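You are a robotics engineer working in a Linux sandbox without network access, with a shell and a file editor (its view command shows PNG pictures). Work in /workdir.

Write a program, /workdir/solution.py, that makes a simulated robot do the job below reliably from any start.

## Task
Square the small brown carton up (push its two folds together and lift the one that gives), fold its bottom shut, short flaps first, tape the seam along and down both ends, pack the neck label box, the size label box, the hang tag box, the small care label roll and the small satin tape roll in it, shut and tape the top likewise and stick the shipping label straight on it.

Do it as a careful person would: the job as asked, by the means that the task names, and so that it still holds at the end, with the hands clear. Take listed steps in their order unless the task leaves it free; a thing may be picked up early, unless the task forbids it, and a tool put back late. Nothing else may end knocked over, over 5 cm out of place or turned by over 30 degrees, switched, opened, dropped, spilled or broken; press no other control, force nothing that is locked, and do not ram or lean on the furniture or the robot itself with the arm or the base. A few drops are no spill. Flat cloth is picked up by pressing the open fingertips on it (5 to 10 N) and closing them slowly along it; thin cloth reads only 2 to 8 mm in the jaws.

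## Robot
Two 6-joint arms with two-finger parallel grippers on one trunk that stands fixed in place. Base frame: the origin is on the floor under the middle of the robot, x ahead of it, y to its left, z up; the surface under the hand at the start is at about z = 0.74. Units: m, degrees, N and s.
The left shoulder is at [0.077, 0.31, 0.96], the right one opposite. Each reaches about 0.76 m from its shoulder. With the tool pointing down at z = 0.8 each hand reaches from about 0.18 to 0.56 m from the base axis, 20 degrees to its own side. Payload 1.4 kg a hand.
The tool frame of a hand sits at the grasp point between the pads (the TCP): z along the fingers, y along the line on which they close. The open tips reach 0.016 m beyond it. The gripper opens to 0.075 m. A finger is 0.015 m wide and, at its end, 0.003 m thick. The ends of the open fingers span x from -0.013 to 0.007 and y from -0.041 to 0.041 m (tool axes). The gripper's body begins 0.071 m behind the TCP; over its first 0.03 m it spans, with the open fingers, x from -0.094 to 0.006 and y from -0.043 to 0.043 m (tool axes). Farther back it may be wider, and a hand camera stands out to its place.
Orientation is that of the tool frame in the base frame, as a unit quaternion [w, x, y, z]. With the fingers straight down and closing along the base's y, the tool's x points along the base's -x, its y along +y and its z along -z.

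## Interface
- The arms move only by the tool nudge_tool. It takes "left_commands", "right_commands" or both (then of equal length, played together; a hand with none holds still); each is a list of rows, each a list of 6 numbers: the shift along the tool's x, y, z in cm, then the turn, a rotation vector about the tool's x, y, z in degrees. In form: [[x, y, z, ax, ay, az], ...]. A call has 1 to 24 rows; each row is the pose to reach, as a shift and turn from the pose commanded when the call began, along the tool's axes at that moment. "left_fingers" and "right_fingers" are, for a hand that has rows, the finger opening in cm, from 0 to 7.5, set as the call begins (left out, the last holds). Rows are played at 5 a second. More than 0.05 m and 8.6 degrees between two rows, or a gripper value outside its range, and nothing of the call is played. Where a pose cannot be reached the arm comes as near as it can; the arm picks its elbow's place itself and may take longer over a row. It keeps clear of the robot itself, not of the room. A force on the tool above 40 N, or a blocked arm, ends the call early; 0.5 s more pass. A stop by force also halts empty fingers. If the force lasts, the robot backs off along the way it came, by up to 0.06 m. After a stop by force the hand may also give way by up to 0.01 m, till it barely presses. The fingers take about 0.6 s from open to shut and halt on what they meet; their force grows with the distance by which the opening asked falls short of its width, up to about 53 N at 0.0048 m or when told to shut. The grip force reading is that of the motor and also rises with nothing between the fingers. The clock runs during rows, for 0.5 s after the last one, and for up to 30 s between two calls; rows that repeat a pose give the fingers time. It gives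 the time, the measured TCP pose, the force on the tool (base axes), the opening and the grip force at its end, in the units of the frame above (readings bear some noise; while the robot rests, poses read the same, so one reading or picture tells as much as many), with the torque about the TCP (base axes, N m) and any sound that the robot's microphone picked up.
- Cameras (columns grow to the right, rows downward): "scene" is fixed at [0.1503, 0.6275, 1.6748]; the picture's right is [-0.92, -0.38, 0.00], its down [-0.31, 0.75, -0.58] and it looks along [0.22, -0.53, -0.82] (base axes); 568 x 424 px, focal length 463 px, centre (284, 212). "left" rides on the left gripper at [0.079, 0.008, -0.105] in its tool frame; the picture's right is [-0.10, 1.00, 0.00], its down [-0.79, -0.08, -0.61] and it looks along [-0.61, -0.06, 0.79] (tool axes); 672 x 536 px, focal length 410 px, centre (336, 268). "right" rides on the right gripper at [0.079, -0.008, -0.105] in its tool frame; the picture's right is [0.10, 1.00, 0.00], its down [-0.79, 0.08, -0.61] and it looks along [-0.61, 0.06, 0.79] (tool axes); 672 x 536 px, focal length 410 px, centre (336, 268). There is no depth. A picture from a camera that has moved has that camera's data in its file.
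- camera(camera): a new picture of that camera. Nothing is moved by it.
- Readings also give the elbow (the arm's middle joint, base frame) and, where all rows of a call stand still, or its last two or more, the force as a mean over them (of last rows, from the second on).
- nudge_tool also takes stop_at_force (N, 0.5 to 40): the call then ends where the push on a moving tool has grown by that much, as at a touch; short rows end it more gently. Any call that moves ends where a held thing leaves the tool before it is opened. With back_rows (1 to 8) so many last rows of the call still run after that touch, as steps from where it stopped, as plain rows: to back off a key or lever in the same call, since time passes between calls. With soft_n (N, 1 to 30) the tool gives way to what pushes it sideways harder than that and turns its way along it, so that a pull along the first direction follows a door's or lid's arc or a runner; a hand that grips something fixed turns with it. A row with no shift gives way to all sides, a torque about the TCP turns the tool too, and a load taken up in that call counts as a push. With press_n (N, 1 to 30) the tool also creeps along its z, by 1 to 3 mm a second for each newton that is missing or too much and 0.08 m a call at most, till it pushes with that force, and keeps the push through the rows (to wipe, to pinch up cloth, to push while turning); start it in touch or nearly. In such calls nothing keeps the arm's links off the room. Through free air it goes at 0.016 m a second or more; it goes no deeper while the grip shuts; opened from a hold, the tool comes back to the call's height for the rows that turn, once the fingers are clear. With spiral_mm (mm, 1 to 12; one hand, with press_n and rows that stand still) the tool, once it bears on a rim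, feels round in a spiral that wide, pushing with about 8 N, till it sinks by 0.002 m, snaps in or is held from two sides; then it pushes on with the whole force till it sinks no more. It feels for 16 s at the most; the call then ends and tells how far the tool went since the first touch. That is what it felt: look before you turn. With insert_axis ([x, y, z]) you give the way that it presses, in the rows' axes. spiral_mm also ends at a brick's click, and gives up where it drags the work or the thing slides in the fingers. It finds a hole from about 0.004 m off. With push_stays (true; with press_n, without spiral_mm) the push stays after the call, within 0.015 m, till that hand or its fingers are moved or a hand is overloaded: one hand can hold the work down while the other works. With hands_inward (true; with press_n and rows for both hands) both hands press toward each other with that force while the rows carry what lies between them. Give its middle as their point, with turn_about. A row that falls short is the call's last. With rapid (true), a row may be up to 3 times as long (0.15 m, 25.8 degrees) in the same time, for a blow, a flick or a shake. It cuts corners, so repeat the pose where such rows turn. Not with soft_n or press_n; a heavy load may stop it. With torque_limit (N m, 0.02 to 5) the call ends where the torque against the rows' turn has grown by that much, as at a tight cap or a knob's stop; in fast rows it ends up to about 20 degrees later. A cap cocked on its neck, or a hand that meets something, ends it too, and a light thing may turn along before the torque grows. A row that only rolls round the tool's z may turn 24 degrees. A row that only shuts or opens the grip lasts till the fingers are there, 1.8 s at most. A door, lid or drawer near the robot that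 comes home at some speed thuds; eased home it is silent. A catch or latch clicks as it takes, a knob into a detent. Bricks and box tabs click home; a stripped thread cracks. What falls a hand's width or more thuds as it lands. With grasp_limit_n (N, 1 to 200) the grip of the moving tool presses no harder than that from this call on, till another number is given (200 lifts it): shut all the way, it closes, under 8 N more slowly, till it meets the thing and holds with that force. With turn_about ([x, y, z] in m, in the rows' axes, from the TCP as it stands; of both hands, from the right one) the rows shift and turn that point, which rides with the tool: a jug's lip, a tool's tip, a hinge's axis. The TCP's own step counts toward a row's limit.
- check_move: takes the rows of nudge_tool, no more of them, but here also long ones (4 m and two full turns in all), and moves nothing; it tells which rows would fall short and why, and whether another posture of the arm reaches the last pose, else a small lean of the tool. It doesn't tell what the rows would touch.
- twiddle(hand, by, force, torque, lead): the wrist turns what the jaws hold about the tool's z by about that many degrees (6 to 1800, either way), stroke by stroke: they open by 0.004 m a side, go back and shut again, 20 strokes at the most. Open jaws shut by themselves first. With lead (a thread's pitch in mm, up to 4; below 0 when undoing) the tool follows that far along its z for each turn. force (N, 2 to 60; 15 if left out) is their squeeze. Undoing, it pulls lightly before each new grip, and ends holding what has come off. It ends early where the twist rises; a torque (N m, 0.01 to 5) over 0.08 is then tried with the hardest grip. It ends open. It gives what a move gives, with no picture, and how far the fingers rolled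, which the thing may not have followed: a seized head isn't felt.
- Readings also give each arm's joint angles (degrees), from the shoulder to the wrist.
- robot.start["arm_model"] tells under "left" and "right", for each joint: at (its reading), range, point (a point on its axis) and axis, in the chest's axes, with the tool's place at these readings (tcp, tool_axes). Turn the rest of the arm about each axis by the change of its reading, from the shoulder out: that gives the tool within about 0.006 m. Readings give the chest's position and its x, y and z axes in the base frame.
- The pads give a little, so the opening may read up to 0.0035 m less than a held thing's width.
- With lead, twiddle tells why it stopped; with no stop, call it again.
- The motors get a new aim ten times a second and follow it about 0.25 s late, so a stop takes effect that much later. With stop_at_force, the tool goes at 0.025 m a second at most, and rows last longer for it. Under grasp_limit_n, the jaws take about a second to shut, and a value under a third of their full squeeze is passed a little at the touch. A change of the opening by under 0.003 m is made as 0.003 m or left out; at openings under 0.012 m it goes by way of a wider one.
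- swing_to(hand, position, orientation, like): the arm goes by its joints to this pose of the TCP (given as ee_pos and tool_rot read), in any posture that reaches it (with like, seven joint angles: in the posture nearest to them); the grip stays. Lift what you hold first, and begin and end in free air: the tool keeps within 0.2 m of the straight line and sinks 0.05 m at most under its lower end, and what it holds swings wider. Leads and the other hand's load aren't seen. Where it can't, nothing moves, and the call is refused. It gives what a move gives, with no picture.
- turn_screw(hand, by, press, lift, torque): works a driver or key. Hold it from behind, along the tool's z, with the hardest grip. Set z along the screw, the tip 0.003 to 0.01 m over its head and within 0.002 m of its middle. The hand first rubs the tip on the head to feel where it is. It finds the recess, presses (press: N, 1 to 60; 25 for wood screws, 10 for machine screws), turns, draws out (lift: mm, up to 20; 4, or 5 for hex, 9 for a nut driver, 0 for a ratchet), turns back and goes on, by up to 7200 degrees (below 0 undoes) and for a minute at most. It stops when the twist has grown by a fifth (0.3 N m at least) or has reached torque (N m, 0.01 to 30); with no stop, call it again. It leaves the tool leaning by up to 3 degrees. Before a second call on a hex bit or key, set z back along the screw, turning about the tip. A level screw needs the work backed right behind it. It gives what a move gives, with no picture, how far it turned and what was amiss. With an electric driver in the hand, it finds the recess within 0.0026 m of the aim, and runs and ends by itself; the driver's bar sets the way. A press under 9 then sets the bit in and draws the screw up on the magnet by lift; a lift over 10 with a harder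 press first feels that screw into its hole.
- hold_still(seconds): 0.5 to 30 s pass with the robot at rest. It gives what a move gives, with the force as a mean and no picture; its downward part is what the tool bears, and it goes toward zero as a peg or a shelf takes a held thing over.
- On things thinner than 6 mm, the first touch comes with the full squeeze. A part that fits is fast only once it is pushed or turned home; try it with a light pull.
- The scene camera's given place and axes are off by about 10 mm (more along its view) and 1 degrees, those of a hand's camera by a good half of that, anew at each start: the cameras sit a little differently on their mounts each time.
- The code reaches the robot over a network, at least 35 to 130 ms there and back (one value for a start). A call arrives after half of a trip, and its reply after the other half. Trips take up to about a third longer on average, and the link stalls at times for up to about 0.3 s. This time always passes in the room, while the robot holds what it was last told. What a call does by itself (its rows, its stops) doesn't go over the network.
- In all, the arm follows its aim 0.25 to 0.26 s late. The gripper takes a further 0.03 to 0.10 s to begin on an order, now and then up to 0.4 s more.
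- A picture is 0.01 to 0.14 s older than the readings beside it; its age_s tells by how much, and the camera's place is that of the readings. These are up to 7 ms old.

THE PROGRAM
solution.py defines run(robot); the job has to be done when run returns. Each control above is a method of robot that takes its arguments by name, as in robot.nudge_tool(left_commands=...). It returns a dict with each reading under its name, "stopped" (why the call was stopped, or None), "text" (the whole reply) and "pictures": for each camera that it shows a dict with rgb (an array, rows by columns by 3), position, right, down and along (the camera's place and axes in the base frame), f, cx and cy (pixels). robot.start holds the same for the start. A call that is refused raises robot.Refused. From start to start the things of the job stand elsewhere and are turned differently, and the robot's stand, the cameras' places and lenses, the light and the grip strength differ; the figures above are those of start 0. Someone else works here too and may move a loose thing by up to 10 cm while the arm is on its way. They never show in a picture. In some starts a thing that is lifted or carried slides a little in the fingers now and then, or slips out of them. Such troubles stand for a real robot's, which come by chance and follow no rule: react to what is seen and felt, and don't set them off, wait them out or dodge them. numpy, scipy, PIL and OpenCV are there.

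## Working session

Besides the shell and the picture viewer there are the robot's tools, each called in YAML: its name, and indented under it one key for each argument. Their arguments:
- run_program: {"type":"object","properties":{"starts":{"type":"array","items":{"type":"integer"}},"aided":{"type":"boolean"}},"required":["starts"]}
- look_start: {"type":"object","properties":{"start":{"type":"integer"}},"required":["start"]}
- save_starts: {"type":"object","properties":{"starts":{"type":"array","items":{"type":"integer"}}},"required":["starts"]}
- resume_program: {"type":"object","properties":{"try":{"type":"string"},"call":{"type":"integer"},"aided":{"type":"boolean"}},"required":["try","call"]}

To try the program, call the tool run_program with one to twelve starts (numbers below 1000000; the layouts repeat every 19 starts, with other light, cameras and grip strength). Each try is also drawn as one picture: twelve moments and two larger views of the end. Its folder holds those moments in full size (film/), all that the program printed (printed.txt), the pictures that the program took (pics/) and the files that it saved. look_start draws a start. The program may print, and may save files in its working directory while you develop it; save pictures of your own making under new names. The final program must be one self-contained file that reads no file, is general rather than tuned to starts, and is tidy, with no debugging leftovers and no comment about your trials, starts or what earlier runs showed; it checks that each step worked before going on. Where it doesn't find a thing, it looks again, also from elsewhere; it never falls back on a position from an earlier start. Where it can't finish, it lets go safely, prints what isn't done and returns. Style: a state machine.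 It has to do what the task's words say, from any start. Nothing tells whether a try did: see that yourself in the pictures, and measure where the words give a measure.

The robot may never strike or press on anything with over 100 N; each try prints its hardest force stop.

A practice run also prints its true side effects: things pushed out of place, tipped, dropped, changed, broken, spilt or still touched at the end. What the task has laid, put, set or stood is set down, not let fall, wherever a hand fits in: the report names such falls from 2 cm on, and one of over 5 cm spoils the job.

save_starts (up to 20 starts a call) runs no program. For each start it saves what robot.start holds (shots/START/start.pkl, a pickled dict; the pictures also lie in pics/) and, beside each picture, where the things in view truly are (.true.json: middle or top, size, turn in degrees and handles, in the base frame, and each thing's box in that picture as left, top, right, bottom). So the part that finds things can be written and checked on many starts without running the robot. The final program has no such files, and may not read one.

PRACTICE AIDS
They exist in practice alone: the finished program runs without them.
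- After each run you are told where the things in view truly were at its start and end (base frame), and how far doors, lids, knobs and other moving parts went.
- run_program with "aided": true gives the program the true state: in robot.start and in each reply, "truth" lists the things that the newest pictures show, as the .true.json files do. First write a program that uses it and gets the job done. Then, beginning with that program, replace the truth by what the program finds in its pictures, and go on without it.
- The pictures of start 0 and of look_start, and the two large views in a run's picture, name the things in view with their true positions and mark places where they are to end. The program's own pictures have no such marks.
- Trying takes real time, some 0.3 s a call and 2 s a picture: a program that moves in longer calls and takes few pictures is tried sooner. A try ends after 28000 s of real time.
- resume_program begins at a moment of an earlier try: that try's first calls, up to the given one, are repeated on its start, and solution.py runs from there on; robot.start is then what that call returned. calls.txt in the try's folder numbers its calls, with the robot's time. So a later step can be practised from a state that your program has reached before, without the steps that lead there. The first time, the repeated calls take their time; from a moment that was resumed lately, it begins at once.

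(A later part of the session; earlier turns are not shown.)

run_program:
  starts: [38,39,40,41,42,43,44,45,46,47,48,50]
  aided: true

```text
start 38: the program ran to its end; ended at 495 s after 266 calls; force stops 2, the hardest at 40 N; side effects: none; picture: runs/094_start38/film.png
truly, at the start (base frame, m): neck label box middle [0.6, -0.098, 0.757], turned 15.0 degrees; small brown carton inside top [0.347, -0.1, 0.818], turned -87.0 degrees; size label box middle [0.469, 0.23, 0.755], turned -1.0 degrees; hang tag box middle [0.553, 0.065, 0.758], turned -7.0 degrees; small care label roll middle [0.398, 0.107, 0.756], turned 32.0 degrees; small satin tape roll middle [0.622, 0.155, 0.756], turned -75.0 degrees; shipping label middle [0.736, -0.398, 0.815], turned -77.0 degrees; small brown carton back bottom flap middle [0.31, -0.252, 0.751], turned to 0.0 degrees (shut 90.0, open 0.0); small brown carton back wall middle [0.399, -0.248, 0.751], turned to 178.0 degrees (shut 90.0, open 0.0); small brown carton front bottom flap middle [0.303, -0.103, 0.742], turned to 0.0 degrees (shut 90.0, open 0.0); small brown carton right bottom flap middle [0.316, -0.287, 0.744], turned to -0.0 degrees (shut 90.0, open 0.0); small brown carton right wall middle [0.401, -0.283, 0.744], turned to 2.0 degrees (shut 90.0, open 0.0); small brown carton left bottom flap middle [0.305, -0.067, 0.748], turned to 0.0 degrees (shut 90.0, open 0.0); small brown carton left wall middle [0.39, -0.063, 0.748], turned to 2.0 degrees (shut 90.0, open 0.0); small brown carton back top flap middle [0.488, -0.243, 0.751], turned to 0.0 degrees (shut 90.0, open 0.0); small brown carton right top flap middle [0.486, -0.279, 0.744], turned to -0.0 degrees (shut 90.0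, open 0.0)
truly, at the end (base frame, m): small brown carton middle [0.336, -0.052, 0.866], turned -44.0 degrees; neck label box middle [0.62, -0.043, 0.757], turned -32.0 degrees; small brown carton inside top [0.389, 0.004, 0.911], turned -44.0 degrees; size label box middle [0.522, 0.278, 0.755], turned -2.0 degrees; hang tag box middle [0.402, 0.336, 0.758], turned -23.0 degrees; small care label roll middle [0.547, 0.387, 0.756], turned 111.0 degrees; small satin tape roll middle [0.622, 0.155, 0.756], turned -75.0 degrees; shipping label middle [0.736, -0.398, 0.815], turned -77.0 degrees; small brown carton left bottom flap middle [0.337, 0.052, 0.914], turned to 88.7 degrees (shut 90.0, open 0.0); small brown carton front bottom flap middle [0.357, -0.03, 0.94], turned to 52.9 degrees (shut 90.0, open 0.0); small brown carton back bottom flap middle [0.425, 0.033, 0.94], turned to 52.9 degrees (shut 90.0, open 0.0); red tape gun middle [0.641, -0.513, 0.769], turned 99.0 degrees; small brown carton left wall middle [0.311, 0.079, 0.866], turned to 87.7 degrees (shut 90.0, open 0.0); small brown carton right bottom flap middle [0.445, -0.049, 0.914], turned to 88.7 degrees (shut 90.0, open 0.0); small brown carton back wall middle [0.446, 0.055, 0.866], turned to 92.3 degrees (shut 90.0, open 0.0); small brown carton left top flap middle [0.31, 0.08, 0.782], turned to -1.0 degrees (shut 90.0, open 0.0)
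truly, parts that move: small brown carton back bottom flap turns from 90 (shut) to 0 (open) degrees: 0 at the start, -13 to 90.3 on the way, 52.9 at the end; small brown carton back wall turns from 90 (shut) to 0 (open) degrees: 178 at the start, 45 to 178 on the way, 92.3 at the end; small brown carton front bottom flap turns from 90 (shut) to 0 (open) degrees: 0 at the start, 0 to 90.3 on the way, 52.9 at the end; small brown carton right bottom flap turns from 90 (shut) to 0 (open) degrees: -0 at the start, -0.4 to 117.2 on the way, 88.7 at the end; small brown carton right wall turns from 90 (shut) to 0 (open) degrees: 2 at the start, 2 to 135 on the way, 87.7 at the end; small brown carton left bottom flap turns from 90 (shut) to 0 (open) degrees: 0 at the start, -0.5 to 107.1 on the way, 88.7 at the end; small brown carton left wall turns from 90 (shut) to 0 (open) degrees: 2 at the start, 2 to 135 on the way, 87.7 at the end; small brown carton back top flap turns from 90 (shut) to 0 (open) degrees: 0 at the start, -0.1 to 1 on the way, 1 at the end
397 start_tape: a move was stopped (practice drop)
422 review_flaps: a move was stopped (stopped in row 5 (right hand): the force on the tool passed its limit at 40 N (the readings are from after the stop); the commanded pose is now the measured one)
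453 review_flaps: the fingers did not close on the tape gun
477 review_flaps: a move was stopped (stopped in row 5 (right hand): the force on the tool passed its limit at 40 N (the readings are from after the stop); the commanded pose is now the measured one)
491 review_flaps: the tape gun is out of reach
end 25 review_flaps 1

start 39: the program ran to its end; ended at 546 s after 295 calls; force stops 0; side effects: none; picture: runs/094_start39/film.png
truly, at the start (base frame, m): small brown carton middle [0.26, -0.195, 0.742], turned -116.0 degrees; neck label box middle [0.318, 0.024, 0.757], turned 42.0 degrees; small brown carton inside top [0.219, -0.175, 0.818], turned -116.0 degrees; size label box middle [0.423, 0.1, 0.755], turned 9.0 degrees; hang tag box middle [0.432, -0.31, 0.758], turned -178.0 degrees; small care label roll middle [0.555, -0.107, 0.756], turned -15.0 degrees; small satin tape roll middle [0.511, -0.24, 0.756], turned -67.0 degrees; shipping label middle [0.194, -0.531, 0.815], turned -156.0 degrees; small brown carton back top flap middle [0.275, -0.368, 0.751], turned to 0.0 degrees (shut 90.0, open 0.0); small brown carton back wall middle [0.195, -0.33, 0.751], turned to 178.0 degrees (shut 90.0, open 0.0); small brown carton left bottom flap middle [0.198, -0.126, 0.748], turned to 0.0 degrees (shut 90.0, open 0.0); small brown carton left wall middle [0.275, -0.163, 0.748], turned to 2.0 degrees (shut 90.0, open 0.0); small brown carton front bottom flap middle [0.18, -0.156, 0.742], turned to 0.0 degrees (shut 90.0, open 0.0); small brown carton back bottom flap middle [0.115, -0.291, 0.751], turned to 0.0 degrees (shut 90.0, open 0.0); small brown carton front top flap middle [0.34, -0.233, 0.742], turned to 0.0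 degrees (shut 90.0, open 0.0); small brown carton left top flap middle [0.351, -0.2, 0.748], turned to 0.0 degrees (shut 90.0, open 0.0)
truly, at the end (base frame, m): small brown carton middle [0.375, -0.082, 0.866], turned -39.0 degrees; neck label box middle [0.618, 0.02, 0.757], turned -26.0 degrees; small brown carton inside top [0.424, -0.023, 0.911], turned -39.0 degrees; size label box middle [0.617, 0.122, 0.755], turned -47.0 degrees; hang tag box middle [0.668, -0.133, 0.758], turned -156.0 degrees; small care label roll middle [0.621, -0.079, 0.756], turned -9.0 degrees; small satin tape roll middle [0.556, -0.088, 0.756], turned -22.0 degrees; shipping label middle [0.193, -0.531, 0.815], turned -155.0 degrees; small brown carton left bottom flap middle [0.368, 0.022, 0.913], turned to 90.0 degrees (shut 90.0, open 0.0); small brown carton left wall middle [0.339, 0.047, 0.866], turned to 88.4 degrees (shut 90.0, open 0.0); small brown carton back bottom flap middle [0.451, 0.005, 0.917], turned to 90.3 degrees (shut 90.0, open 0.0); small brown carton front bottom flap middle [0.399, -0.053, 0.917], turned to 90.2 degrees (shut 90.0, open 0.0); small brown carton back wall middle [0.475, 0.034, 0.866], turned to 91.6 degrees (shut 90.0, open 0.0); small brown carton left top flap middle [0.338, 0.047, 0.782], turned to -0.8 degrees (shut 90.0, open 0.0); small brown carton right bottom flap middle [0.483, -0.07, 0.913], turned to 90.0 degrees (shut 90.0, open 0.0); small brown carton back top flap middle [0.475, 0.034, 0.778], turned to 1.0 degrees (shut 90.0, open 0.0)
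truly, parts that move: small brown carton back top flap turns from 90 (shut) to 0 (open) degrees: 0 at the start, -0.7 to 2.2 on the way, 1 at the end; small brown carton back wall turns from 90 (shut) to 0 (open) degrees: 178 at the start, 45 to 178 on the way, 91.6 at the end; small brown carton left bottom flap turns from 90 (shut) to 0 (open) degrees: 0 at the start, -0.9 to 106.5 on the way, 90 at the end; small brown carton left wall turns from 90 (shut) to 0 (open) degrees: 2 at the start, 2 to 135 on the way, 88.4 at the end; small brown carton front bottom flap turns from 90 (shut) to 0 (open) degrees: 0 at the start, 0 to 90.3 on the way, 90.2 at the end; small brown carton back bottom flap turns from 90 (shut) to 0 (open) degrees: 0 at the start, -13.8 to 90.3 on the way, 90.3 at the end; small brown carton front top flap turns from 90 (shut) to 0 (open) degrees: 0 at the start, -2 to 1.7 on the way, 0.5 at the end; small brown carton left top flap turns from 90 (shut) to 0 (open) degrees: 0 at the start, -0.9 to 0 on the way, -0.8 at the end
163 there is no better place for the satin tape roll yet
479 lay_gun_down: a move was stopped (practice drop)
542 lay_gun_down: the tape gun was not found
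end 25 lay_gun_down 1

start 40: the program ran to its end; ended at 567 s after 316 calls; force stops 0; side effects: none; picture: runs/094_start40/film.png
truly, at the start (base frame, m): small brown carton middle [0.458, 0.011, 0.742], turned -100.0 degrees; neck label box middle [0.515, 0.242, 0.757], turned 44.0 degrees; small brown carton inside top [0.414, 0.019, 0.818], turned -100.0 degrees; size label box middle [0.348, 0.349, 0.755], turned -109.0 degrees; hang tag box middle [0.474, 0.443, 0.758], turned 141.0 degrees; small care label roll middle [0.388, 0.227, 0.756], turned -144.0 degrees; small satin tape roll middle [0.627, 0.275, 0.756], turned -70.0 degrees; shipping label middle [0.703, -0.262, 0.815], turned -77.0 degrees; small brown carton back bottom flap middle [0.344, -0.12, 0.751], turned to 0.0 degrees (shut 90.0, open 0.0); small brown carton front bottom flap middle [0.37, 0.027, 0.742], turned to 0.0 degrees (shut 90.0, open 0.0); small brown carton left bottom flap middle [0.38, 0.061, 0.748], turned to 0.0 degrees (shut 90.0, open 0.0); small brown carton right bottom flap middle [0.342, -0.156, 0.744], turned to -0.0 degrees (shut 90.0, open 0.0); small brown carton back wall middle [0.431, -0.136, 0.751], turned to 178.0 degrees (shut 90.0, open 0.0); small brown carton left wall middle [0.464, 0.046, 0.748], turned to 2.0 degrees (shut 90.0, open 0.0); small brown carton right wall middle [0.425, -0.171, 0.744], turned to 2.0 degrees (shut 90.0, open 0.0); small brown carton back top flap middle [0.519, -0.152, 0.751], turned to 0.0 degrees (shut 90.0, open 0.0)
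truly, at the end (base frame, m): small brown carton middle [0.322, -0.026, 0.866], turned -46.0 degrees; neck label box middle [0.517, 0.299, 0.757], turned 0.0 degrees; small brown carton inside top [0.377, 0.027, 0.911], turned -46.0 degrees; size label box middle [0.348, 0.349, 0.755], turned -109.0 degrees; hang tag box middle [0.474, 0.443, 0.758], turned 141.0 degrees; small care label roll middle [0.356, 0.458, 0.756], turned -104.0 degrees; small satin tape roll middle [0.627, 0.275, 0.756], turned -70.0 degrees; shipping label middle [0.703, -0.262, 0.815], turned -77.0 degrees; small brown carton left bottom flap middle [0.327, 0.078, 0.914], turned to 88.7 degrees (shut 90.0, open 0.0); small brown carton back bottom flap middle [0.415, 0.055, 0.94], turned to 52.8 degrees (shut 90.0, open 0.0); small brown carton front bottom flap middle [0.344, -0.005, 0.94], turned to 52.8 degrees (shut 90.0, open 0.0); small brown carton left wall middle [0.302, 0.106, 0.866], turned to 87.8 degrees (shut 90.0, open 0.0); small brown carton right bottom flap middle [0.431, -0.027, 0.914], turned to 88.7 degrees (shut 90.0, open 0.0); small brown carton back wall middle [0.437, 0.076, 0.866], turned to 92.2 degrees (shut 90.0, open 0.0); small brown carton left top flap middle [0.302, 0.107, 0.782], turned to -0.7 degrees (shut 90.0, open 0.0); small brown carton right wall middle [0.456, -0.056, 0.866], turned to 87.8 degrees (shut 90.0, open 0.0)
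truly, parts that move: small brown carton back bottom flap turns from 90 (shut) to 0 (open) degrees: 0 at the start, -13.6 to 90.3 on the way, 52.8 at the end; small brown carton front bottom flap turns from 90 (shut) to 0 (open) degrees: 0 at the start, 0 to 90.3 on the way, 52.8 at the end; small brown carton left bottom flap turns from 90 (shut) to 0 (open) degrees: 0 at the start, -0.2 to 104.5 on the way, 88.7 at the end; small brown carton right bottom flap turns from 90 (shut) to 0 (open) degrees: -0 at the start, -0.5 to 115.3 on the way, 88.7 at the end; small brown carton back wall turns from 90 (shut) to 0 (open) degrees: 178 at the start, 45 to 178 on the way, 92.2 at the end; small brown carton left wall turns from 90 (shut) to 0 (open) degrees: 2 at the start, 2 to 135 on the way, 87.8 at the end; small brown carton right wall turns from 90 (shut) to 0 (open) degrees: 2 at the start, 2 to 135 on the way, 87.8 at the end; small brown carton back top flap turns from 90 (shut) to 0 (open) degrees: 0 at the start, -0.1 to 3.4 on the way, 0.6 at the end
372 start_tape: a move was stopped (practice drop)
392 review_flaps: the tape gun is not where it was
497 start_tape: a move was stopped (practice drop)
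564 review_flaps: the tape gun was not found
end 26 review_flaps 1

start 41: the program ran to its end; ended at 442 s after 248 calls; force stops 0; side effects: none; picture: runs/094_start41/film.png
truly, at the start (base frame, m): small brown carton middle [0.42, -0.015, 0.742], turned -90.0 degrees; neck label box middle [0.3, 0.376, 0.757], turned -133.0 degrees; small brown carton inside top [0.375, -0.015, 0.818], turned -90.0 degrees; size label box middle [0.315, 0.215, 0.755], turned 57.0 degrees; hang tag box middle [0.492, 0.145, 0.758], turned -1.0 degrees; small care label roll middle [0.595, 0.227, 0.756], turned 124.0 degrees; small satin tape roll middle [0.611, -0.019, 0.756], turned -65.0 degrees; shipping label middle [0.583, -0.345, 0.815], turned -90.0 degrees; small brown carton back bottom flap middle [0.331, -0.165, 0.751], turned to 0.0 degrees (shut 90.0, open 0.0); small brown carton right bottom flap middle [0.335, -0.2, 0.744], turned to -0.0 degrees (shut 90.0, open 0.0); small brown carton back wall middle [0.42, -0.165, 0.751], turned to 178.0 degrees (shut 90.0, open 0.0); small brown carton front bottom flap middle [0.331, -0.015, 0.742], turned to 0.0 degrees (shut 90.0, open 0.0); small brown carton left bottom flap middle [0.335, 0.02, 0.748], turned to 0.0 degrees (shut 90.0, open 0.0); small brown carton right wall middle [0.42, -0.2, 0.744], turned to 2.0 degrees (shut 90.0, open 0.0); small brown carton left wall middle [0.42, 0.02, 0.748], turned to 2.0 degrees (shut 90.0, open 0.0); small brown carton back top flap middle [0.509, -0.165, 0.751], turned to 0.0 degrees (shut 90.0, open 0.0)
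truly, at the end (base frame, m): small brown carton middle [0.456, -0.159, 0.866], turned -58.0 degrees; small brown carton inside top [0.521, -0.119, 0.911], turned -58.0 degrees; size label box middle [0.314, 0.215, 0.755], turned 57.0 degrees; hang tag box middle [0.506, 0.298, 0.758], turned -30.0 degrees; small care label roll middle [0.595, 0.227, 0.756], turned 124.0 degrees; small satin tape roll middle [0.611, -0.019, 0.756], turned -65.0 degrees; shipping label middle [0.583, -0.345, 0.815], turned -90.0 degrees; red tape gun middle [0.34, 0.128, 0.8], turned -47.0 degrees
truly, parts that move: small brown carton back bottom flap turns from 90 (shut) to 0 (open) degrees: 0 at the start, -13.4 to 90.3 on the way, 90.3 at the end; small brown carton right bottom flap turns from 90 (shut) to 0 (open) degrees: -0 at the start, -0.7 to 116.7 on the way, 90 at the end; small brown carton back wall turns from 90 (shut) to 0 (open) degrees: 178 at the start, 45 to 178 on the way, 92.4 at the end; small brown carton front bottom flap turns from 90 (shut) to 0 (open) degrees: 0 at the start, 0 to 90.3 on the way, 90.2 at the end; small brown carton left bottom flap turns from 90 (shut) to 0 (open) degrees: 0 at the start, -0.2 to 106 on the way, 90 at the end; small brown carton right wall turns from 90 (shut) to 0 (open) degrees: 2 at the start, 2 to 135 on the way, 87.6 at the end; small brown carton left wall turns from 90 (shut) to 0 (open) degrees: 2 at the start, 2 to 135 on the way, 87.6 at the end; small brown carton back top flap turns from 90 (shut) to 0 (open) degrees: 0 at the start, -0.2 to 2.6 on the way, 1.6 at the end
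389 lay_gun_down: a move was stopped (stopped in row 3 (right hand): the held thing left the tool; the commanded pose is now the measured one)
438 lay_gun_down: the tape gun was not found
end 21 lay_gun_down 1

start 42: the program ran to its end; ended at 402 s after 213 calls; force stops 0; side effects: none; picture: runs/094_start42/film.png
truly, at the start (base frame, m): small brown carton middle [0.296, 0.101, 0.742], turned -68.0 degrees; neck label box middle [0.181, 0.462, 0.757], turned 92.0 degrees; small brown carton inside top [0.254, 0.085, 0.818], turned -68.0 degrees; size label box middle [0.303, 0.369, 0.755], turned -107.0 degrees; hang tag box middle [0.455, 0.343, 0.758], turned -160.0 degrees; small care label roll middle [0.424, 0.496, 0.756], turned 71.0 degrees; small satin tape roll middle [0.554, 0.179, 0.756], turned 5.0 degrees; shipping label middle [0.551, -0.241, 0.815], turned -111.0 degrees; small brown carton front bottom flap middle [0.213, 0.068, 0.742], turned to 0.0 degrees (shut 90.0, open 0.0); small brown carton back bottom flap middle [0.268, -0.071, 0.751], turned to 0.0 degrees (shut 90.0, open 0.0); small brown carton left bottom flap middle [0.204, 0.103, 0.748], turned to 0.0 degrees (shut 90.0, open 0.0); small brown carton back wall middle [0.351, -0.038, 0.751], turned to 178.0 degrees (shut 90.0, open 0.0); small brown carton left wall middle [0.283, 0.134, 0.748], turned to 2.0 degrees (shut 90.0, open 0.0); small brown carton front top flap middle [0.379, 0.134, 0.742], turned to 0.0 degrees (shut 90.0, open 0.0); small brown carton back top flap middle [0.434, -0.006, 0.751], turned to 0.0 degrees (shut 90.0, open 0.0); small brown carton left top flap middle [0.362, 0.165, 0.748], turned to 0.0 degrees (shut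 90.0, open 0.0)
truly, at the end (base frame, m): small brown carton middle [0.34, -0.046, 0.866], turned -42.0 degrees; neck label box middle [0.232, 0.492, 0.757], turned 79.0 degrees; small brown carton inside top [0.391, 0.012, 0.911], turned -42.0 degrees; size label box middle [0.303, 0.369, 0.755], turned -107.0 degrees; hang tag box middle [0.455, 0.343, 0.758], turned -160.0 degrees; small care label roll middle [0.424, 0.496, 0.756], turned 71.0 degrees; small satin tape roll middle [0.551, 0.381, 0.756], turned 28.0 degrees; shipping label middle [0.551, -0.241, 0.815], turned -111.0 degrees; small brown carton back bottom flap middle [0.424, 0.044, 0.94], turned to 52.6 degrees (shut 90.0, open 0.0); small brown carton left bottom flap middle [0.336, 0.059, 0.915], turned to 88.0 degrees (shut 90.0, open 0.0); small brown carton front bottom flap middle [0.36, -0.023, 0.94], turned to 52.5 degrees (shut 90.0, open 0.0); small brown carton left wall middle [0.308, 0.085, 0.866], turned to 88.8 degrees (shut 90.0, open 0.0); small brown carton right bottom flap middle [0.447, -0.038, 0.915], turned to 88.0 degrees (shut 90.0, open 0.0); small brown carton back wall middle [0.444, 0.067, 0.866], turned to 91.2 degrees (shut 90.0, open 0.0); small brown carton right wall middle [0.475, -0.064, 0.866], turned to 88.8 degrees (shut 90.0, open 0.0); label feeder middle [0.582, -0.253, 0.777], turned -111.0 degrees
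truly, parts that move: small brown carton front bottom flap turns from 90 (shut) to 0 (open) degrees: 0 at the start, 0 to 90.3 on the way, 52.5 at the end; small brown carton back bottom flap turns from 90 (shut) to 0 (open) degrees: 0 at the start, -13.9 to 90.3 on the way, 52.6 at the end; small brown carton left bottom flap turns from 90 (shut) to 0 (open) degrees: 0 at the start, -0.9 to 106.9 on the way, 88 at the end; small brown carton back wall turns from 90 (shut) to 0 (open) degrees: 178 at the start, 45 to 178 on the way, 91.2 at the end; small brown carton left wall turns from 90 (shut) to 0 (open) degrees: 2 at the start, 2 to 135 on the way, 88.8 at the end; small brown carton front top flap turns from 90 (shut) to 0 (open) degrees: 0 at the start, -1.9 to 2.2 on the way, 1 at the end; small brown carton back top flap turns from 90 (shut) to 0 (open) degrees: 0 at the start, -0.1 to 0.7 on the way, 0.2 at the end; small brown carton left top flap turns from 90 (shut) to 0 (open) degrees: 0 at the start, -1.3 to 0.4 on the way, -1.1 at the end
383 start_tape: a move was stopped (practice drop)
398 review_flaps: the tape gun is out of reach
end 20 review_flaps 1

start 43: the program ran to its end; ended at 482 s after 266 calls; force stops 0; side effects: none; picture: runs/094_start43/film.png
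truly, at the start (base frame, m): small brown carton middle [0.444, -0.13, 0.742], turned -74.0 degrees; neck label box middle [0.505, 0.1, 0.757], turned 74.0 degrees; small brown carton inside top [0.401, -0.142, 0.818], turned -74.0 degrees; size label box middle [0.597, 0.041, 0.755], turned -98.0 degrees; hang tag box middle [0.528, 0.247, 0.758], turned 2.0 degrees; small care label roll middle [0.397, 0.094, 0.756], turned -67.0 degrees; small satin tape roll middle [0.359, 0.185, 0.756], turned -109.0 degrees; shipping label middle [0.627, -0.404, 0.815], turned -117.0 degrees; small brown carton left bottom flap middle [0.353, -0.119, 0.748], turned to 0.0 degrees (shut 90.0, open 0.0); small brown carton front bottom flap middle [0.358, -0.154, 0.742], turned to 0.0 degrees (shut 90.0, open 0.0); small brown carton left wall middle [0.435, -0.096, 0.748], turned to 2.0 degrees (shut 90.0, open 0.0); small brown carton back bottom flap middle [0.399, -0.298, 0.751], turned to 0.0 degrees (shut 90.0, open 0.0); small brown carton back wall middle [0.484, -0.274, 0.751], turned to 178.0 degrees (shut 90.0, open 0.0); small brown carton right bottom flap middle [0.412, -0.331, 0.744], turned to -0.0 degrees (shut 90.0, open 0.0); small brown carton left top flap middle [0.516, -0.073, 0.748], turned to 0.0 degrees (shut 90.0, open 0.0); small brown carton front top flap middle [0.53, -0.106, 0.742], turned to 0.0 degrees (shut 90.0, open 0.0)
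truly, at the end (base frame, m): small brown carton middle [0.333, -0.012, 0.866], turned -43.0 degrees; neck label box middle [0.624, 0.135, 0.757], turned 163.0 degrees; small brown carton inside top [0.385, 0.045, 0.911], turned -43.0 degrees; size label box middle [0.6, 0.044, 0.755], turned -97.0 degrees; hang tag box middle [0.531, 0.3, 0.758], turned -60.0 degrees; small care label roll middle [0.388, 0.326, 0.756], turned -30.0 degrees; small satin tape roll middle [0.63, 0.233, 0.756], turned -95.0 degrees; shipping label middle [0.627, -0.404, 0.815], turned -117.0 degrees; small brown carton back bottom flap middle [0.421, 0.074, 0.94], turned to 52.9 degrees (shut 90.0, open 0.0); small brown carton left bottom flap middle [0.333, 0.092, 0.914], turned to 88.7 degrees (shut 90.0, open 0.0); small brown carton front bottom flap middle [0.354, 0.011, 0.94], turned to 52.9 degrees (shut 90.0, open 0.0); small brown carton back wall middle [0.442, 0.097, 0.866], turned to 92.4 degrees (shut 90.0, open 0.0); small brown carton left wall middle [0.306, 0.119, 0.866], turned to 87.6 degrees (shut 90.0, open 0.0); small brown carton right bottom flap middle [0.442, -0.007, 0.914], turned to 88.7 degrees (shut 90.0, open 0.0); small brown carton right wall middle [0.47, -0.034, 0.866], turned to 87.6 degrees (shut 90.0, open 0.0); small brown carton left top flap middle [0.305, 0.119, 0.782], turned to -0.9 degrees (shut 90.0, open 0.0)
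truly, parts that move: small brown carton left bottom flap turns from 90 (shut) to 0 (open) degrees: 0 at the start, -1.1 to 106.6 on the way, 88.7 at the end; small brown carton front bottom flap turns from 90 (shut) to 0 (open) degrees: 0 at the start, 0 to 90.3 on the way, 52.9 at the end; small brown carton left wall turns from 90 (shut) to 0 (open) degrees: 2 at the start, 2 to 135 on the way, 87.6 at the end; small brown carton back bottom flap turns from 90 (shut) to 0 (open) degrees: 0 at the start, -14 to 90.3 on the way, 52.9 at the end; small brown carton back wall turns from 90 (shut) to 0 (open) degrees: 178 at the start, 45 to 178 on the way, 92.4 at the end; small brown carton right bottom flap turns from 90 (shut) to 0 (open) degrees: -0 at the start, -0 to 116.1 on the way, 88.7 at the end; small brown carton left top flap turns from 90 (shut) to 0 (open) degrees: 0 at the start, -1 to 0 on the way, -0.9 at the end; small brown carton front top flap turns from 90 (shut) to 0 (open) degrees: 0 at the start, -0.4 to 1.6 on the way, 1.2 at the end
422 start_tape: a move was stopped (practice drop)
478 review_flaps: the tape gun was not found
end 23 review_flaps 1

start 44: the program ran to its end; ended at 579 s after 339 calls; force stops 0; side effects: none; picture: runs/094_start44/film.png
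truly, at the start (base frame, m): small brown carton middle [0.339, 0.008, 0.742], turned -123.0 degrees; neck label box middle [0.41, 0.203, 0.757], turned -78.0 degrees; small brown carton inside top [0.302, 0.033, 0.818], turned -123.0 degrees; size label box middle [0.212, 0.432, 0.755], turned -60.0 degrees; hang tag box middle [0.427, 0.453, 0.758], turned -14.0 degrees; small care label roll middle [0.389, 0.331, 0.756], turned -14.0 degrees; small satin tape roll middle [0.252, 0.277, 0.756], turned 135.0 degrees; shipping label middle [0.502, -0.223, 0.815], turned -92.0 degrees; small brown carton front bottom flap middle [0.265, 0.057, 0.742], turned to 0.0 degrees (shut 90.0, open 0.0); small brown carton left bottom flap middle [0.287, 0.084, 0.748], turned to 0.0 degrees (shut 90.0, open 0.0); small brown carton left wall middle [0.359, 0.038, 0.748], turned to 2.0 degrees (shut 90.0, open 0.0); small brown carton back bottom flap middle [0.183, -0.069, 0.751], turned to 0.0 degrees (shut 90.0, open 0.0); small brown carton back wall middle [0.258, -0.117, 0.751], turned to 178.0 degrees (shut 90.0, open 0.0); small brown carton front top flap middle [0.414, -0.04, 0.742], turned to 0.0 degrees (shut 90.0, open 0.0); small brown carton left top flap middle [0.43, -0.008, 0.748], turned to 0.0 degrees (shut 90.0, open 0.0); small brown carton back top flap middle [0.332, -0.166, 0.751], turned to 0.0 degrees (shut 90.0, open 0.0)
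truly, at the end (base frame, m): small brown carton middle [0.3, 0.021, 0.866], turned -53.0 degrees; neck label box middle [0.299, 0.375, 0.757], turned 48.0 degrees; size label box middle [0.212, 0.432, 0.755], turned -60.0 degrees; hang tag box middle [0.427, 0.453, 0.758], turned -14.0 degrees; small care label roll middle [0.389, 0.331, 0.756], turned -14.0 degrees; small satin tape roll middle [0.252, 0.277, 0.756], turned 135.0 degrees; shipping label middle [0.502, -0.223, 0.816], turned -92.0 degrees; red tape gun middle [0.325, -0.401, 0.769], turned -12.0 degrees; small brown carton left wall middle [0.296, 0.154, 0.866], turned to 87.4 degrees (shut 90.0, open 0.0); small brown carton left bottom flap middle [0.314, 0.127, 0.933], turned to 59.5 degrees (shut 90.0, open 0.0); small brown carton left top flap middle [0.295, 0.154, 0.782], turned to -1.1 degrees (shut 90.0, open 0.0); small brown carton back bottom flap middle [0.427, 0.109, 0.955], turned to -0.8 degrees (shut 90.0, open 0.0); small brown carton back wall middle [0.426, 0.109, 0.866], turned to 92.6 degrees (shut 90.0, open 0.0); label feeder middle [0.535, -0.224, 0.777], turned -92.0 degrees; small brown carton front bottom flap middle [0.3, 0.02, 0.955], turned to -1.4 degrees (shut 90.0, open 0.0); small brown carton back top flap middle [0.426, 0.108, 0.778], turned to 1.1 degrees (shut 90.0, open 0.0)
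truly, parts that move: small brown carton front bottom flap turns from 90 (shut) to 0 (open) degrees: 0 at the start, -1.4 to 0.1 on the way, -1.4 at the end; small brown carton left bottom flap turns from 90 (shut) to 0 (open) degrees: 0 at the start, -0.7 to 104.7 on the way, 59.5 at the end; small brown carton left wall turns from 90 (shut) to 0 (open) degrees: 2 at the start, 2 to 135 on the way, 87.4 at the end; small brown carton back bottom flap turns from 90 (shut) to 0 (open) degrees: 0 at the start, -14.9 to 0.8 on the way, -0.8 at the end; small brown carton back wall turns from 90 (shut) to 0 (open) degrees: 178 at the start, 45 to 178 on the way, 92.6 at the end; small brown carton front top flap turns from 90 (shut) to 0 (open) degrees: 0 at the start, -0.9 to 2.4 on the way, -0.2 at the end; small brown carton left top flap turns from 90 (shut) to 0 (open) degrees: 0 at the start, -1.3 to 0 on the way, -1.1 at the end; small brown carton back top flap turns from 90 (shut) to 0 (open) degrees: 0 at the start, 0 to 2.8 on the way, 1.1 at the end
162 square_up: the fold did not give
386 fold_far_flap: the far flap did not fold
414 fold_short_flaps: the right flap did not fold
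440 fold_short_flaps: the right flap did not fold
466 fold_short_flaps: the right flap did not fold
491 fold_short_flaps: the right flap did not fold
520 fold_short_flaps: the right flap did not fold
546 fold_short_flaps: the right flap did not fold
end 36 None 2

start 45: the program ran to its end; ended at 532 s after 301 calls; force stops 0; side effects: none; picture: runs/094_start45/film.png
truly, at the start (base frame, m): small brown carton middle [0.335, -0.003, 0.742], turned -87.0 degrees; neck label box middle [0.322, 0.181, 0.757], turned -19.0 degrees; small brown carton inside top [0.29, -0.006, 0.818], turned -87.0 degrees; size label box middle [0.365, 0.431, 0.755], turned -167.0 degrees; hang tag box middle [0.584, 0.002, 0.758], turned -90.0 degrees; small care label roll middle [0.416, 0.265, 0.756], turned -94.0 degrees; small satin tape roll middle [0.654, 0.303, 0.756], turned -13.0 degrees; shipping label middle [0.668, -0.317, 0.815], turned -88.0 degrees; small brown carton left top flap middle [0.418, 0.036, 0.748], turned to 0.0 degrees (shut 90.0, open 0.0); small brown carton left wall middle [0.333, 0.032, 0.748], turned to 2.0 degrees (shut 90.0, open 0.0); red tape gun middle [0.435, -0.449, 0.769], turned 11.0 degrees; small brown carton front top flap middle [0.423, 0.001, 0.742], turned to 0.0 degrees (shut 90.0, open 0.0); small brown carton left bottom flap middle [0.248, 0.027, 0.748], turned to 0.0 degrees (shut 90.0, open 0.0); small brown carton front bottom flap middle [0.246, -0.008, 0.742], turned to 0.0 degrees (shut 90.0, open 0.0); small brown carton right bottom flap middle [0.26, -0.193, 0.744], turned to -0.0 degrees (shut 90.0, open 0.0); small brown carton right wall middle [0.345, -0.188, 0.744], turned to 2.0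 degrees (shut 90.0, open 0.0)
truly, at the end (base frame, m): small brown carton middle [0.358, -0.055, 0.866], turned -45.0 degrees; neck label box middle [0.309, 0.232, 0.757], turned -74.0 degrees; small brown carton inside top [0.413, -0.001, 0.911], turned -45.0 degrees; size label box middle [0.365, 0.431, 0.755], turned -167.0 degrees; hang tag box middle [0.605, 0.193, 0.758], turned 49.0 degrees; small care label roll middle [0.411, 0.313, 0.756], turned -86.0 degrees; small satin tape roll middle [0.654, 0.303, 0.756], turned -13.0 degrees; shipping label middle [0.668, -0.317, 0.815], turned -88.0 degrees; small brown carton left bottom flap middle [0.362, 0.05, 0.913], turned to 90.0 degrees (shut 90.0, open 0.0); small brown carton front bottom flap middle [0.386, -0.028, 0.917], turned to 90.3 degrees (shut 90.0, open 0.0); small brown carton back bottom flap middle [0.443, 0.024, 0.917], turned to 90.3 degrees (shut 90.0, open 0.0); small brown carton left wall middle [0.336, 0.078, 0.866], turned to 88.6 degrees (shut 90.0, open 0.0); small brown carton right bottom flap middle [0.467, -0.054, 0.913], turned to 90.0 degrees (shut 90.0, open 0.0); small brown carton back wall middle [0.47, 0.051, 0.866], turned to 91.4 degrees (shut 90.0, open 0.0); small brown carton right wall middle [0.493, -0.082, 0.866], turned to 88.6 degrees (shut 90.0, open 0.0); small brown carton left top flap middle [0.335, 0.078, 0.782], turned to -1.1 degrees (shut 90.0, open 0.0)
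truly, parts that move: small brown carton left top flap turns from 90 (shut) to 0 (open) degrees: 0 at the start, -1.3 to 0 on the way, -1.1 at the end; small brown carton left wall turns from 90 (shut) to 0 (open) degrees: 2 at the start, 2 to 135 on the way, 88.6 at the end; small brown carton front top flap turns from 90 (shut) to 0 (open) degrees: 0 at the start, 0 to 2.2 on the way, 0.6 at the end; small brown carton left bottom flap turns from 90 (shut) to 0 (open) degrees: 0 at the start, -0.3 to 108.6 on the way, 90 at the end; small brown carton front bottom flap turns from 90 (shut) to 0 (open) degrees: 0 at the start, 0 to 90.3 on the way, 90.3 at the end; small brown carton right bottom flap turns from 90 (shut) to 0 (open) degrees: -0 at the start, -0.6 to 117.9 on the way, 90 at the end; small brown carton right wall turns from 90 (shut) to 0 (open) degrees: 2 at the start, 2 to 135 on the way, 88.6 at the end; small brown carton back bottom flap turns from 90 (shut) to 0 (open) degrees: 0 at the start, -14.1 to 90.3 on the way, 90.3 at the end
353 fold_near_flap: the near flap did not fold
468 run_tape: the tape broke on the way
529 review_flaps: the tape gun was not found
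end 25 review_flaps 1

start 46: the program ran to its end; ended at 512 s after 294 calls; force stops 0; side effects: none; picture: runs/094_start46/film.png
truly, at the start (base frame, m): small brown carton middle [0.472, -0.066, 0.742], turned -94.0 degrees; neck label box middle [0.448, 0.207, 0.757], turned -88.0 degrees; small brown carton inside top [0.427, -0.062, 0.818], turned -94.0 degrees; size label box middle [0.697, 0.232, 0.755], turned 112.0 degrees; hang tag box middle [0.726, -0.075, 0.758], turned 53.0 degrees; small care label roll middle [0.528, 0.102, 0.756], turned 179.0 degrees; small satin tape roll middle [0.64, 0.057, 0.756], turned 59.0 degrees; shipping label middle [0.786, -0.368, 0.815], turned -92.0 degrees; small brown carton back bottom flap middle [0.372, -0.208, 0.751], turned to 0.0 degrees (shut 90.0, open 0.0); small brown carton right bottom flap middle [0.373, -0.244, 0.744], turned to -0.0 degrees (shut 90.0, open 0.0); small brown carton front bottom flap middle [0.383, -0.059, 0.742], turned to 0.0 degrees (shut 90.0, open 0.0); small brown carton left bottom flap middle [0.39, -0.024, 0.748], turned to 0.0 degrees (shut 90.0, open 0.0); small brown carton back wall middle [0.46, -0.215, 0.751], turned to 178.0 degrees (shut 90.0, open 0.0); small brown carton right wall middle [0.457, -0.25, 0.744], turned to 2.0 degrees (shut 90.0, open 0.0); small brown carton left wall middle [0.474, -0.031, 0.748], turned to 2.0 degrees (shut 90.0, open 0.0); small brown carton back top flap middle [0.549, -0.222, 0.751], turned to 0.0 degrees (shut 90.0, open 0.0)
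truly, at the end (base frame, m): small brown carton middle [0.374, -0.071, 0.866], turned -43.0 degrees; neck label box middle [0.446, 0.318, 0.757], turned 3.0 degrees; size label box middle [0.689, 0.242, 0.755], turned 173.0 degrees; hang tag box middle [0.688, -0.102, 0.758], turned 27.0 degrees; small care label roll middle [0.553, 0.326, 0.756], turned -155.0 degrees; small satin tape roll middle [0.548, 0.421, 0.756], turned 95.0 degrees; shipping label middle [0.786, -0.368, 0.815], turned -92.0 degrees; small brown carton front bottom flap middle [0.395, -0.049, 0.94], turned to 52.8 degrees (shut 90.0, open 0.0); small brown carton left bottom flap middle [0.374, 0.032, 0.914], turned to 88.7 degrees (shut 90.0, open 0.0); small brown carton back bottom flap middle [0.462, 0.015, 0.94], turned to 52.8 degrees (shut 90.0, open 0.0); small brown carton left wall middle [0.347, 0.06, 0.866], turned to 87.7 degrees (shut 90.0, open 0.0); small brown carton right bottom flap middle [0.483, -0.066, 0.914], turned to 88.7 degrees (shut 90.0, open 0.0); small brown carton back wall middle [0.483, 0.037, 0.866], turned to 92.3 degrees (shut 90.0, open 0.0); small brown carton right wall middle [0.51, -0.093, 0.866], turned to 87.7 degrees (shut 90.0, open 0.0); small brown carton left top flap middle [0.346, 0.06, 0.782], turned to -0.9 degrees (shut 90.0, open 0.0); small brown carton front top flap middle [0.374, -0.071, 0.778], turned to -0.1 degrees (shut 90.0, open 0.0)
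truly, parts that move: small brown carton back bottom flap turns from 90 (shut) to 0 (open) degrees: 0 at the start, -13.7 to 90.3 on the way, 52.8 at the end; small brown carton right bottom flap turns from 90 (shut) to 0 (open) degrees: -0 at the start, -0.7 to 117.3 on the way, 88.7 at the end; small brown carton front bottom flap turns from 90 (shut) to 0 (open) degrees: 0 at the start, 0 to 90.3 on the way, 52.8 at the end; small brown carton left bottom flap turns from 90 (shut) to 0 (open) degrees: 0 at the start, 0 to 105.6 on the way, 88.7 at the end; small brown carton back wall turns from 90 (shut) to 0 (open) degrees: 178 at the start, 45 to 178 on the way, 92.3 at the end; small brown carton right wall turns from 90 (shut) to 0 (open) degrees: 2 at the start, 2 to 135 on the way, 87.7 at the end; small brown carton left wall turns from 90 (shut) to 0 (open) degrees: 2 at the start, 2 to 135 on the way, 87.7 at the end; small brown carton back top flap turns from 90 (shut) to 0 (open) degrees: 0 at the start, -0.3 to 1.5 on the way, 1.5 at the end
455 start_tape: a move was stopped (practice drop)
508 review_flaps: the tape gun was not found
end 24 review_flaps 1

start 47: the program ran to its end; ended at 843 s after 507 calls; force stops 0; side effects: none; picture: runs/094_start47/film.png
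truly, at the start (base frame, m): small brown carton middle [0.348, 0.054, 0.742], turned -92.0 degrees; neck label box middle [0.33, 0.416, 0.757], turned -146.0 degrees; small brown carton inside top [0.304, 0.056, 0.818], turned -92.0 degrees; size label box middle [0.579, 0.444, 0.755], turned -122.0 degrees; hang tag box middle [0.463, 0.245, 0.758], turned 116.0 degrees; small care label roll middle [0.346, 0.282, 0.756], turned -72.0 degrees; small satin tape roll middle [0.451, 0.374, 0.756], turned -168.0 degrees; small brown carton front bottom flap middle [0.26, 0.058, 0.742], turned to 0.0 degrees (shut 90.0, open 0.0); small brown carton back bottom flap middle [0.254, -0.092, 0.751], turned to 0.0 degrees (shut 90.0, open 0.0); small brown carton left bottom flap middle [0.265, 0.093, 0.748], turned to 0.0 degrees (shut 90.0, open 0.0); small brown carton back wall middle [0.343, -0.096, 0.751], turned to 178.0 degrees (shut 90.0, open 0.0); small brown carton left wall middle [0.35, 0.089, 0.748], turned to 2.0 degrees (shut 90.0, open 0.0); small brown carton front top flap middle [0.437, 0.051, 0.742], turned to 0.0 degrees (shut 90.0, open 0.0); small brown carton left top flap middle [0.435, 0.086, 0.748], turned to 0.0 degrees (shut 90.0, open 0.0); small brown carton back top flap middle [0.431, -0.099, 0.751], turned to 0.0 degrees (shut 90.0, open 0.0); red tape gun middle [0.409, -0.295, 0.769], turned 4.0 degrees
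truly, at the end (base frame, m): small brown carton middle [0.353, -0.058, 0.866], turned -40.0 degrees; neck label box middle [0.33, 0.416, 0.757], turned -146.0 degrees; small brown carton inside top [0.402, 0.0, 0.911], turned -40.0 degrees; size label box middle [0.579, 0.444, 0.755], turned -122.0 degrees; hang tag box middle [0.605, 0.286, 0.758], turned 125.0 degrees; small care label roll middle [0.425, 0.462, 0.756], turned -44.0 degrees; small satin tape roll middle [0.5, 0.504, 0.756], turned -141.0 degrees; shipping label middle [0.646, -0.269, 0.815], turned -98.0 degrees; small brown carton left bottom flap middle [0.347, 0.045, 0.913], turned to 89.9 degrees (shut 90.0, open 0.0); small brown carton left wall middle [0.319, 0.07, 0.866], turned to 87.5 degrees (shut 90.0, open 0.0); small brown carton right wall middle [0.491, -0.073, 0.866], turned to 87.5 degrees (shut 90.0, open 0.0); small brown carton right bottom flap middle [0.462, -0.048, 0.913], turned to 89.9 degrees (shut 90.0, open 0.0); small brown carton front bottom flap middle [0.378, -0.029, 0.917], turned to 90.2 degrees (shut 90.0, open 0.0); small brown carton back bottom flap middle [0.432, 0.026, 0.917], turned to 89.5 degrees (shut 90.0, open 0.0); small brown carton left top flap middle [0.319, 0.071, 0.782], turned to -1.0 degrees (shut 90.0, open 0.0); small brown carton right top flap middle [0.49, -0.073, 0.782], turned to 0.7 degrees (shut 90.0, open 0.0)
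truly, parts that move: small brown carton front bottom flap turns from 90 (shut) to 0 (open) degrees: 0 at the start, 0 to 90.3 on the way, 90.2 at the end; small brown carton back bottom flap turns from 90 (shut) to 0 (open) degrees: 0 at the start, -14.8 to 90.3 on the way, 89.5 at the end; small brown carton left bottom flap turns from 90 (shut) to 0 (open) degrees: 0 at the start, -0.5 to 105.1 on the way, 89.9 at the end; small brown carton back wall turns from 90 (shut) to 0 (open) degrees: 178 at the start, 45 to 178 on the way, 92.5 at the end; small brown carton left wall turns from 90 (shut) to 0 (open) degrees: 2 at the start, 2 to 135 on the way, 87.5 at the end; small brown carton front top flap turns from 90 (shut) to 0 (open) degrees: 0 at the start, 0 to 1.9 on the way, 1.5 at the end; small brown carton left top flap turns from 90 (shut) to 0 (open) degrees: 0 at the start, -1.3 to 0 on the way, -1 at the end; small brown carton back top flap turns from 90 (shut) to 0 (open) degrees: 0 at the start, -1.9 to 2.5 on the way, -1.9 at the end
129 clear_space: the satin tape roll is not where it was
421 run_tape: the tape gun has snagged
488 start_tape: a move was stopped (practice drop)
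609 start_tape: a move was stopped (practice drop)
681 start_tape: a move was stopped (practice drop)
end 41 turn_over 2

start 48: the program ran to its end; ended at 433 s after 232 calls; force stops 0; side effects: none; picture: runs/094_start48/film.png
truly, at the start (base frame, m): small brown carton middle [0.367, -0.033, 0.742], turned -82.0 degrees; neck label box middle [0.344, 0.209, 0.757], turned 81.0 degrees; small brown carton inside top [0.323, -0.04, 0.818], turned -82.0 degrees; size label box middle [0.221, 0.183, 0.755], turned -72.0 degrees; hang tag box middle [0.525, 0.115, 0.758], turned -171.0 degrees; small care label roll middle [0.288, 0.385, 0.756], turned -104.0 degrees; small satin tape roll middle [0.488, 0.372, 0.756], turned 29.0 degrees; shipping label middle [0.597, -0.297, 0.815], turned -93.0 degrees; small brown carton left bottom flap middle [0.278, -0.011, 0.748], turned to 0.0 degrees (shut 90.0, open 0.0); small brown carton front bottom flap middle [0.279, -0.046, 0.742], turned to 0.0 degrees (shut 90.0, open 0.0); small brown carton left wall middle [0.362, 0.002, 0.748], turned to 2.0 degrees (shut 90.0, open 0.0); small brown carton back bottom flap middle [0.3, -0.194, 0.751], turned to 0.0 degrees (shut 90.0, open 0.0); small brown carton back wall middle [0.388, -0.182, 0.751], turned to 178.0 degrees (shut 90.0, open 0.0); small brown carton left top flap middle [0.446, 0.014, 0.748], turned to 0.0 degrees (shut 90.0, open 0.0); small brown carton front top flap middle [0.455, -0.02, 0.742], turned to 0.0 degrees (shut 90.0, open 0.0); small brown carton back top flap middle [0.476, -0.169, 0.751], turned to 0.0 degrees (shut 90.0, open 0.0)
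truly, at the end (base frame, m): small brown carton middle [0.333, -0.013, 0.866], turned -43.0 degrees; neck label box middle [0.293, 0.268, 0.757], turned 111.0 degrees; small brown carton inside top [0.386, 0.043, 0.911], turned -43.0 degrees; size label box middle [0.233, 0.159, 0.755], turned 81.0 degrees; hang tag box middle [0.57, 0.225, 0.758], turned 112.0 degrees; small care label roll middle [0.288, 0.385, 0.756], turned -104.0 degrees; small satin tape roll middle [0.488, 0.372, 0.756], turned 29.0 degrees; shipping label middle [0.598, -0.297, 0.815], turned -93.0 degrees; small brown carton right bottom flap middle [0.443, -0.008, 0.914], turned to 88.7 degrees (shut 90.0, open 0.0); small brown carton left bottom flap middle [0.333, 0.09, 0.914], turned to 88.7 degrees (shut 90.0, open 0.0); small brown carton right wall middle [0.47, -0.035, 0.866], turned to 87.7 degrees (shut 90.0, open 0.0); small brown carton back bottom flap middle [0.422, 0.073, 0.94], turned to 52.9 degrees (shut 90.0, open 0.0); small brown carton front bottom flap middle [0.354, 0.009, 0.94], turned to 52.9 degrees (shut 90.0, open 0.0); small brown carton left wall middle [0.306, 0.118, 0.866], turned to 87.7 degrees (shut 90.0, open 0.0); small brown carton back wall middle [0.442, 0.095, 0.866], turned to 92.3 degrees (shut 90.0, open 0.0); small brown carton right top flap middle [0.469, -0.035, 0.782], turned to 0.6 degrees (shut 90.0, open 0.0)
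truly, parts that move: small brown carton left bottom flap turns from 90 (shut) to 0 (open) degrees: 0 at the start, 0 to 106.8 on the way, 88.7 at the end; small brown carton front bottom flap turns from 90 (shut) to 0 (open) degrees: 0 at the start, 0 to 90.3 on the way, 52.9 at the end; small brown carton left wall turns from 90 (shut) to 0 (open) degrees: 2 at the start, 2 to 135 on the way, 87.7 at the end; small brown carton back bottom flap turns from 90 (shut) to 0 (open) degrees: 0 at the start, -14.3 to 90.3 on the way, 52.9 at the end; small brown carton back wall turns from 90 (shut) to 0 (open) degrees: 178 at the start, 45 to 178 on the way, 92.3 at the end; small brown carton left top flap turns from 90 (shut) to 0 (open) degrees: 0 at the start, -0.9 to 0 on the way, -0.8 at the end; small brown carton front top flap turns from 90 (shut) to 0 (open) degrees: 0 at the start, -0.6 to 1.7 on the way, 1.7 at the end; small brown carton back top flap turns from 90 (shut) to 0 (open) degrees: 0 at the start, -0.1 to 1.8 on the way, -0.1 at the end
415 start_tape: a move was stopped (practice drop)
428 review_flaps: the tape gun is out of reach
end 21 review_flaps 1

start 50: the program ran to its end; ended at 673 s after 352 calls; force stops 0; side effects: none; picture: runs/094_start50/film.png
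truly, at the start (base frame, m): small brown carton middle [0.323, 0.005, 0.742], turned -70.0 degrees; neck label box middle [0.346, 0.199, 0.757], turned 178.0 degrees; small brown carton inside top [0.281, -0.01, 0.818], turned -70.0 degrees; size label box middle [0.284, 0.325, 0.755], turned 1.0 degrees; hang tag box middle [0.265, 0.418, 0.758], turned 157.0 degrees; small care label roll middle [0.53, 0.146, 0.756], turned 29.0 degrees; small satin tape roll middle [0.44, 0.352, 0.756], turned -160.0 degrees; shipping label middle [0.514, -0.286, 0.815], turned -72.0 degrees; small brown carton left bottom flap middle [0.231, 0.01, 0.748], turned to 0.0 degrees (shut 90.0, open 0.0); small brown carton front bottom flap middle [0.239, -0.024, 0.742], turned to 0.0 degrees (shut 90.0, open 0.0); small brown carton left wall middle [0.311, 0.038, 0.748], turned to 2.0 degrees (shut 90.0, open 0.0); small brown carton back bottom flap middle [0.289, -0.166, 0.751], turned to 0.0 degrees (shut 90.0, open 0.0); small brown carton back wall middle [0.373, -0.136, 0.751], turned to 178.0 degrees (shut 90.0, open 0.0); small brown carton left top flap middle [0.391, 0.067, 0.748], turned to 0.0 degrees (shut 90.0, open 0.0); small brown carton front top flap middle [0.406, 0.035, 0.742], turned to 0.0 degrees (shut 90.0, open 0.0); small brown carton back top flap middle [0.457, -0.106, 0.751], turned to 0.0 degrees (shut 90.0, open 0.0)
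truly, at the end (base frame, m): small brown carton middle [0.326, -0.031, 0.866], turned -48.0 degrees; neck label box middle [0.418, 0.44, 0.757], turned 171.0 degrees; small brown carton inside top [0.384, 0.02, 0.911], turned -48.0 degrees; size label box middle [0.284, 0.325, 0.755], turned 1.0 degrees; hang tag box middle [0.265, 0.418, 0.758], turned 157.0 degrees; small care label roll middle [0.521, 0.424, 0.756], turned 63.0 degrees; small satin tape roll middle [0.582, 0.358, 0.756], turned -161.0 degrees; shipping label middle [0.514, -0.286, 0.815], turned -72.0 degrees; small brown carton right bottom flap middle [0.436, -0.036, 0.913], turned to 89.8 degrees (shut 90.0, open 0.0); small brown carton right wall middle [0.46, -0.065, 0.866], turned to 87.8 degrees (shut 90.0, open 0.0); small brown carton left bottom flap middle [0.335, 0.072, 0.913], turned to 89.8 degrees (shut 90.0, open 0.0); small brown carton front bottom flap middle [0.355, -0.006, 0.917], turned to 90.1 degrees (shut 90.0, open 0.0); label feeder middle [0.546, -0.276, 0.777], turned -72.0 degrees; small brown carton back bottom flap middle [0.416, 0.042, 0.918], turned to 89.2 degrees (shut 90.0, open 0.0); small brown carton right top flap middle [0.46, -0.065, 0.782], turned to 0.7 degrees (shut 90.0, open 0.0); small brown carton left wall middle [0.311, 0.101, 0.866], turned to 87.8 degrees (shut 90.0, open 0.0)
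truly, parts that move: small brown carton left bottom flap turns from 90 (shut) to 0 (open) degrees: 0 at the start, -0.2 to 105.8 on the way, 89.8 at the end; small brown carton front bottom flap turns from 90 (shut) to 0 (open) degrees: 0 at the start, 0 to 90.3 on the way, 90.1 at the end; small brown carton left wall turns from 90 (shut) to 0 (open) degrees: 2 at the start, 2 to 135 on the way, 87.8 at the end; small brown carton back bottom flap turns from 90 (shut) to 0 (open) degrees: 0 at the start, -13.4 to 90.3 on the way, 89.2 at the end; small brown carton back wall turns from 90 (shut) to 0 (open) degrees: 178 at the start, 45 to 178 on the way, 92.2 at the end; small brown carton left top flap turns from 90 (shut) to 0 (open) degrees: 0 at the start, -1.3 to 0 on the way, -1 at the end; small brown carton front top flap turns from 90 (shut) to 0 (open) degrees: 0 at the start, -0.4 to 1.5 on the way, 1.2 at the end; small brown carton back top flap turns from 90 (shut) to 0 (open) degrees: 0 at the start, 0 to 1.5 on the way, 0.5 at the end
401 start_tape: a move was stopped (practice drop)
507 start_tape: a move was stopped (practice drop)
642 run_tape: the tape gun has snagged
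669 review_flaps: the tape gun is out of reach
end 32 review_flaps 1
```

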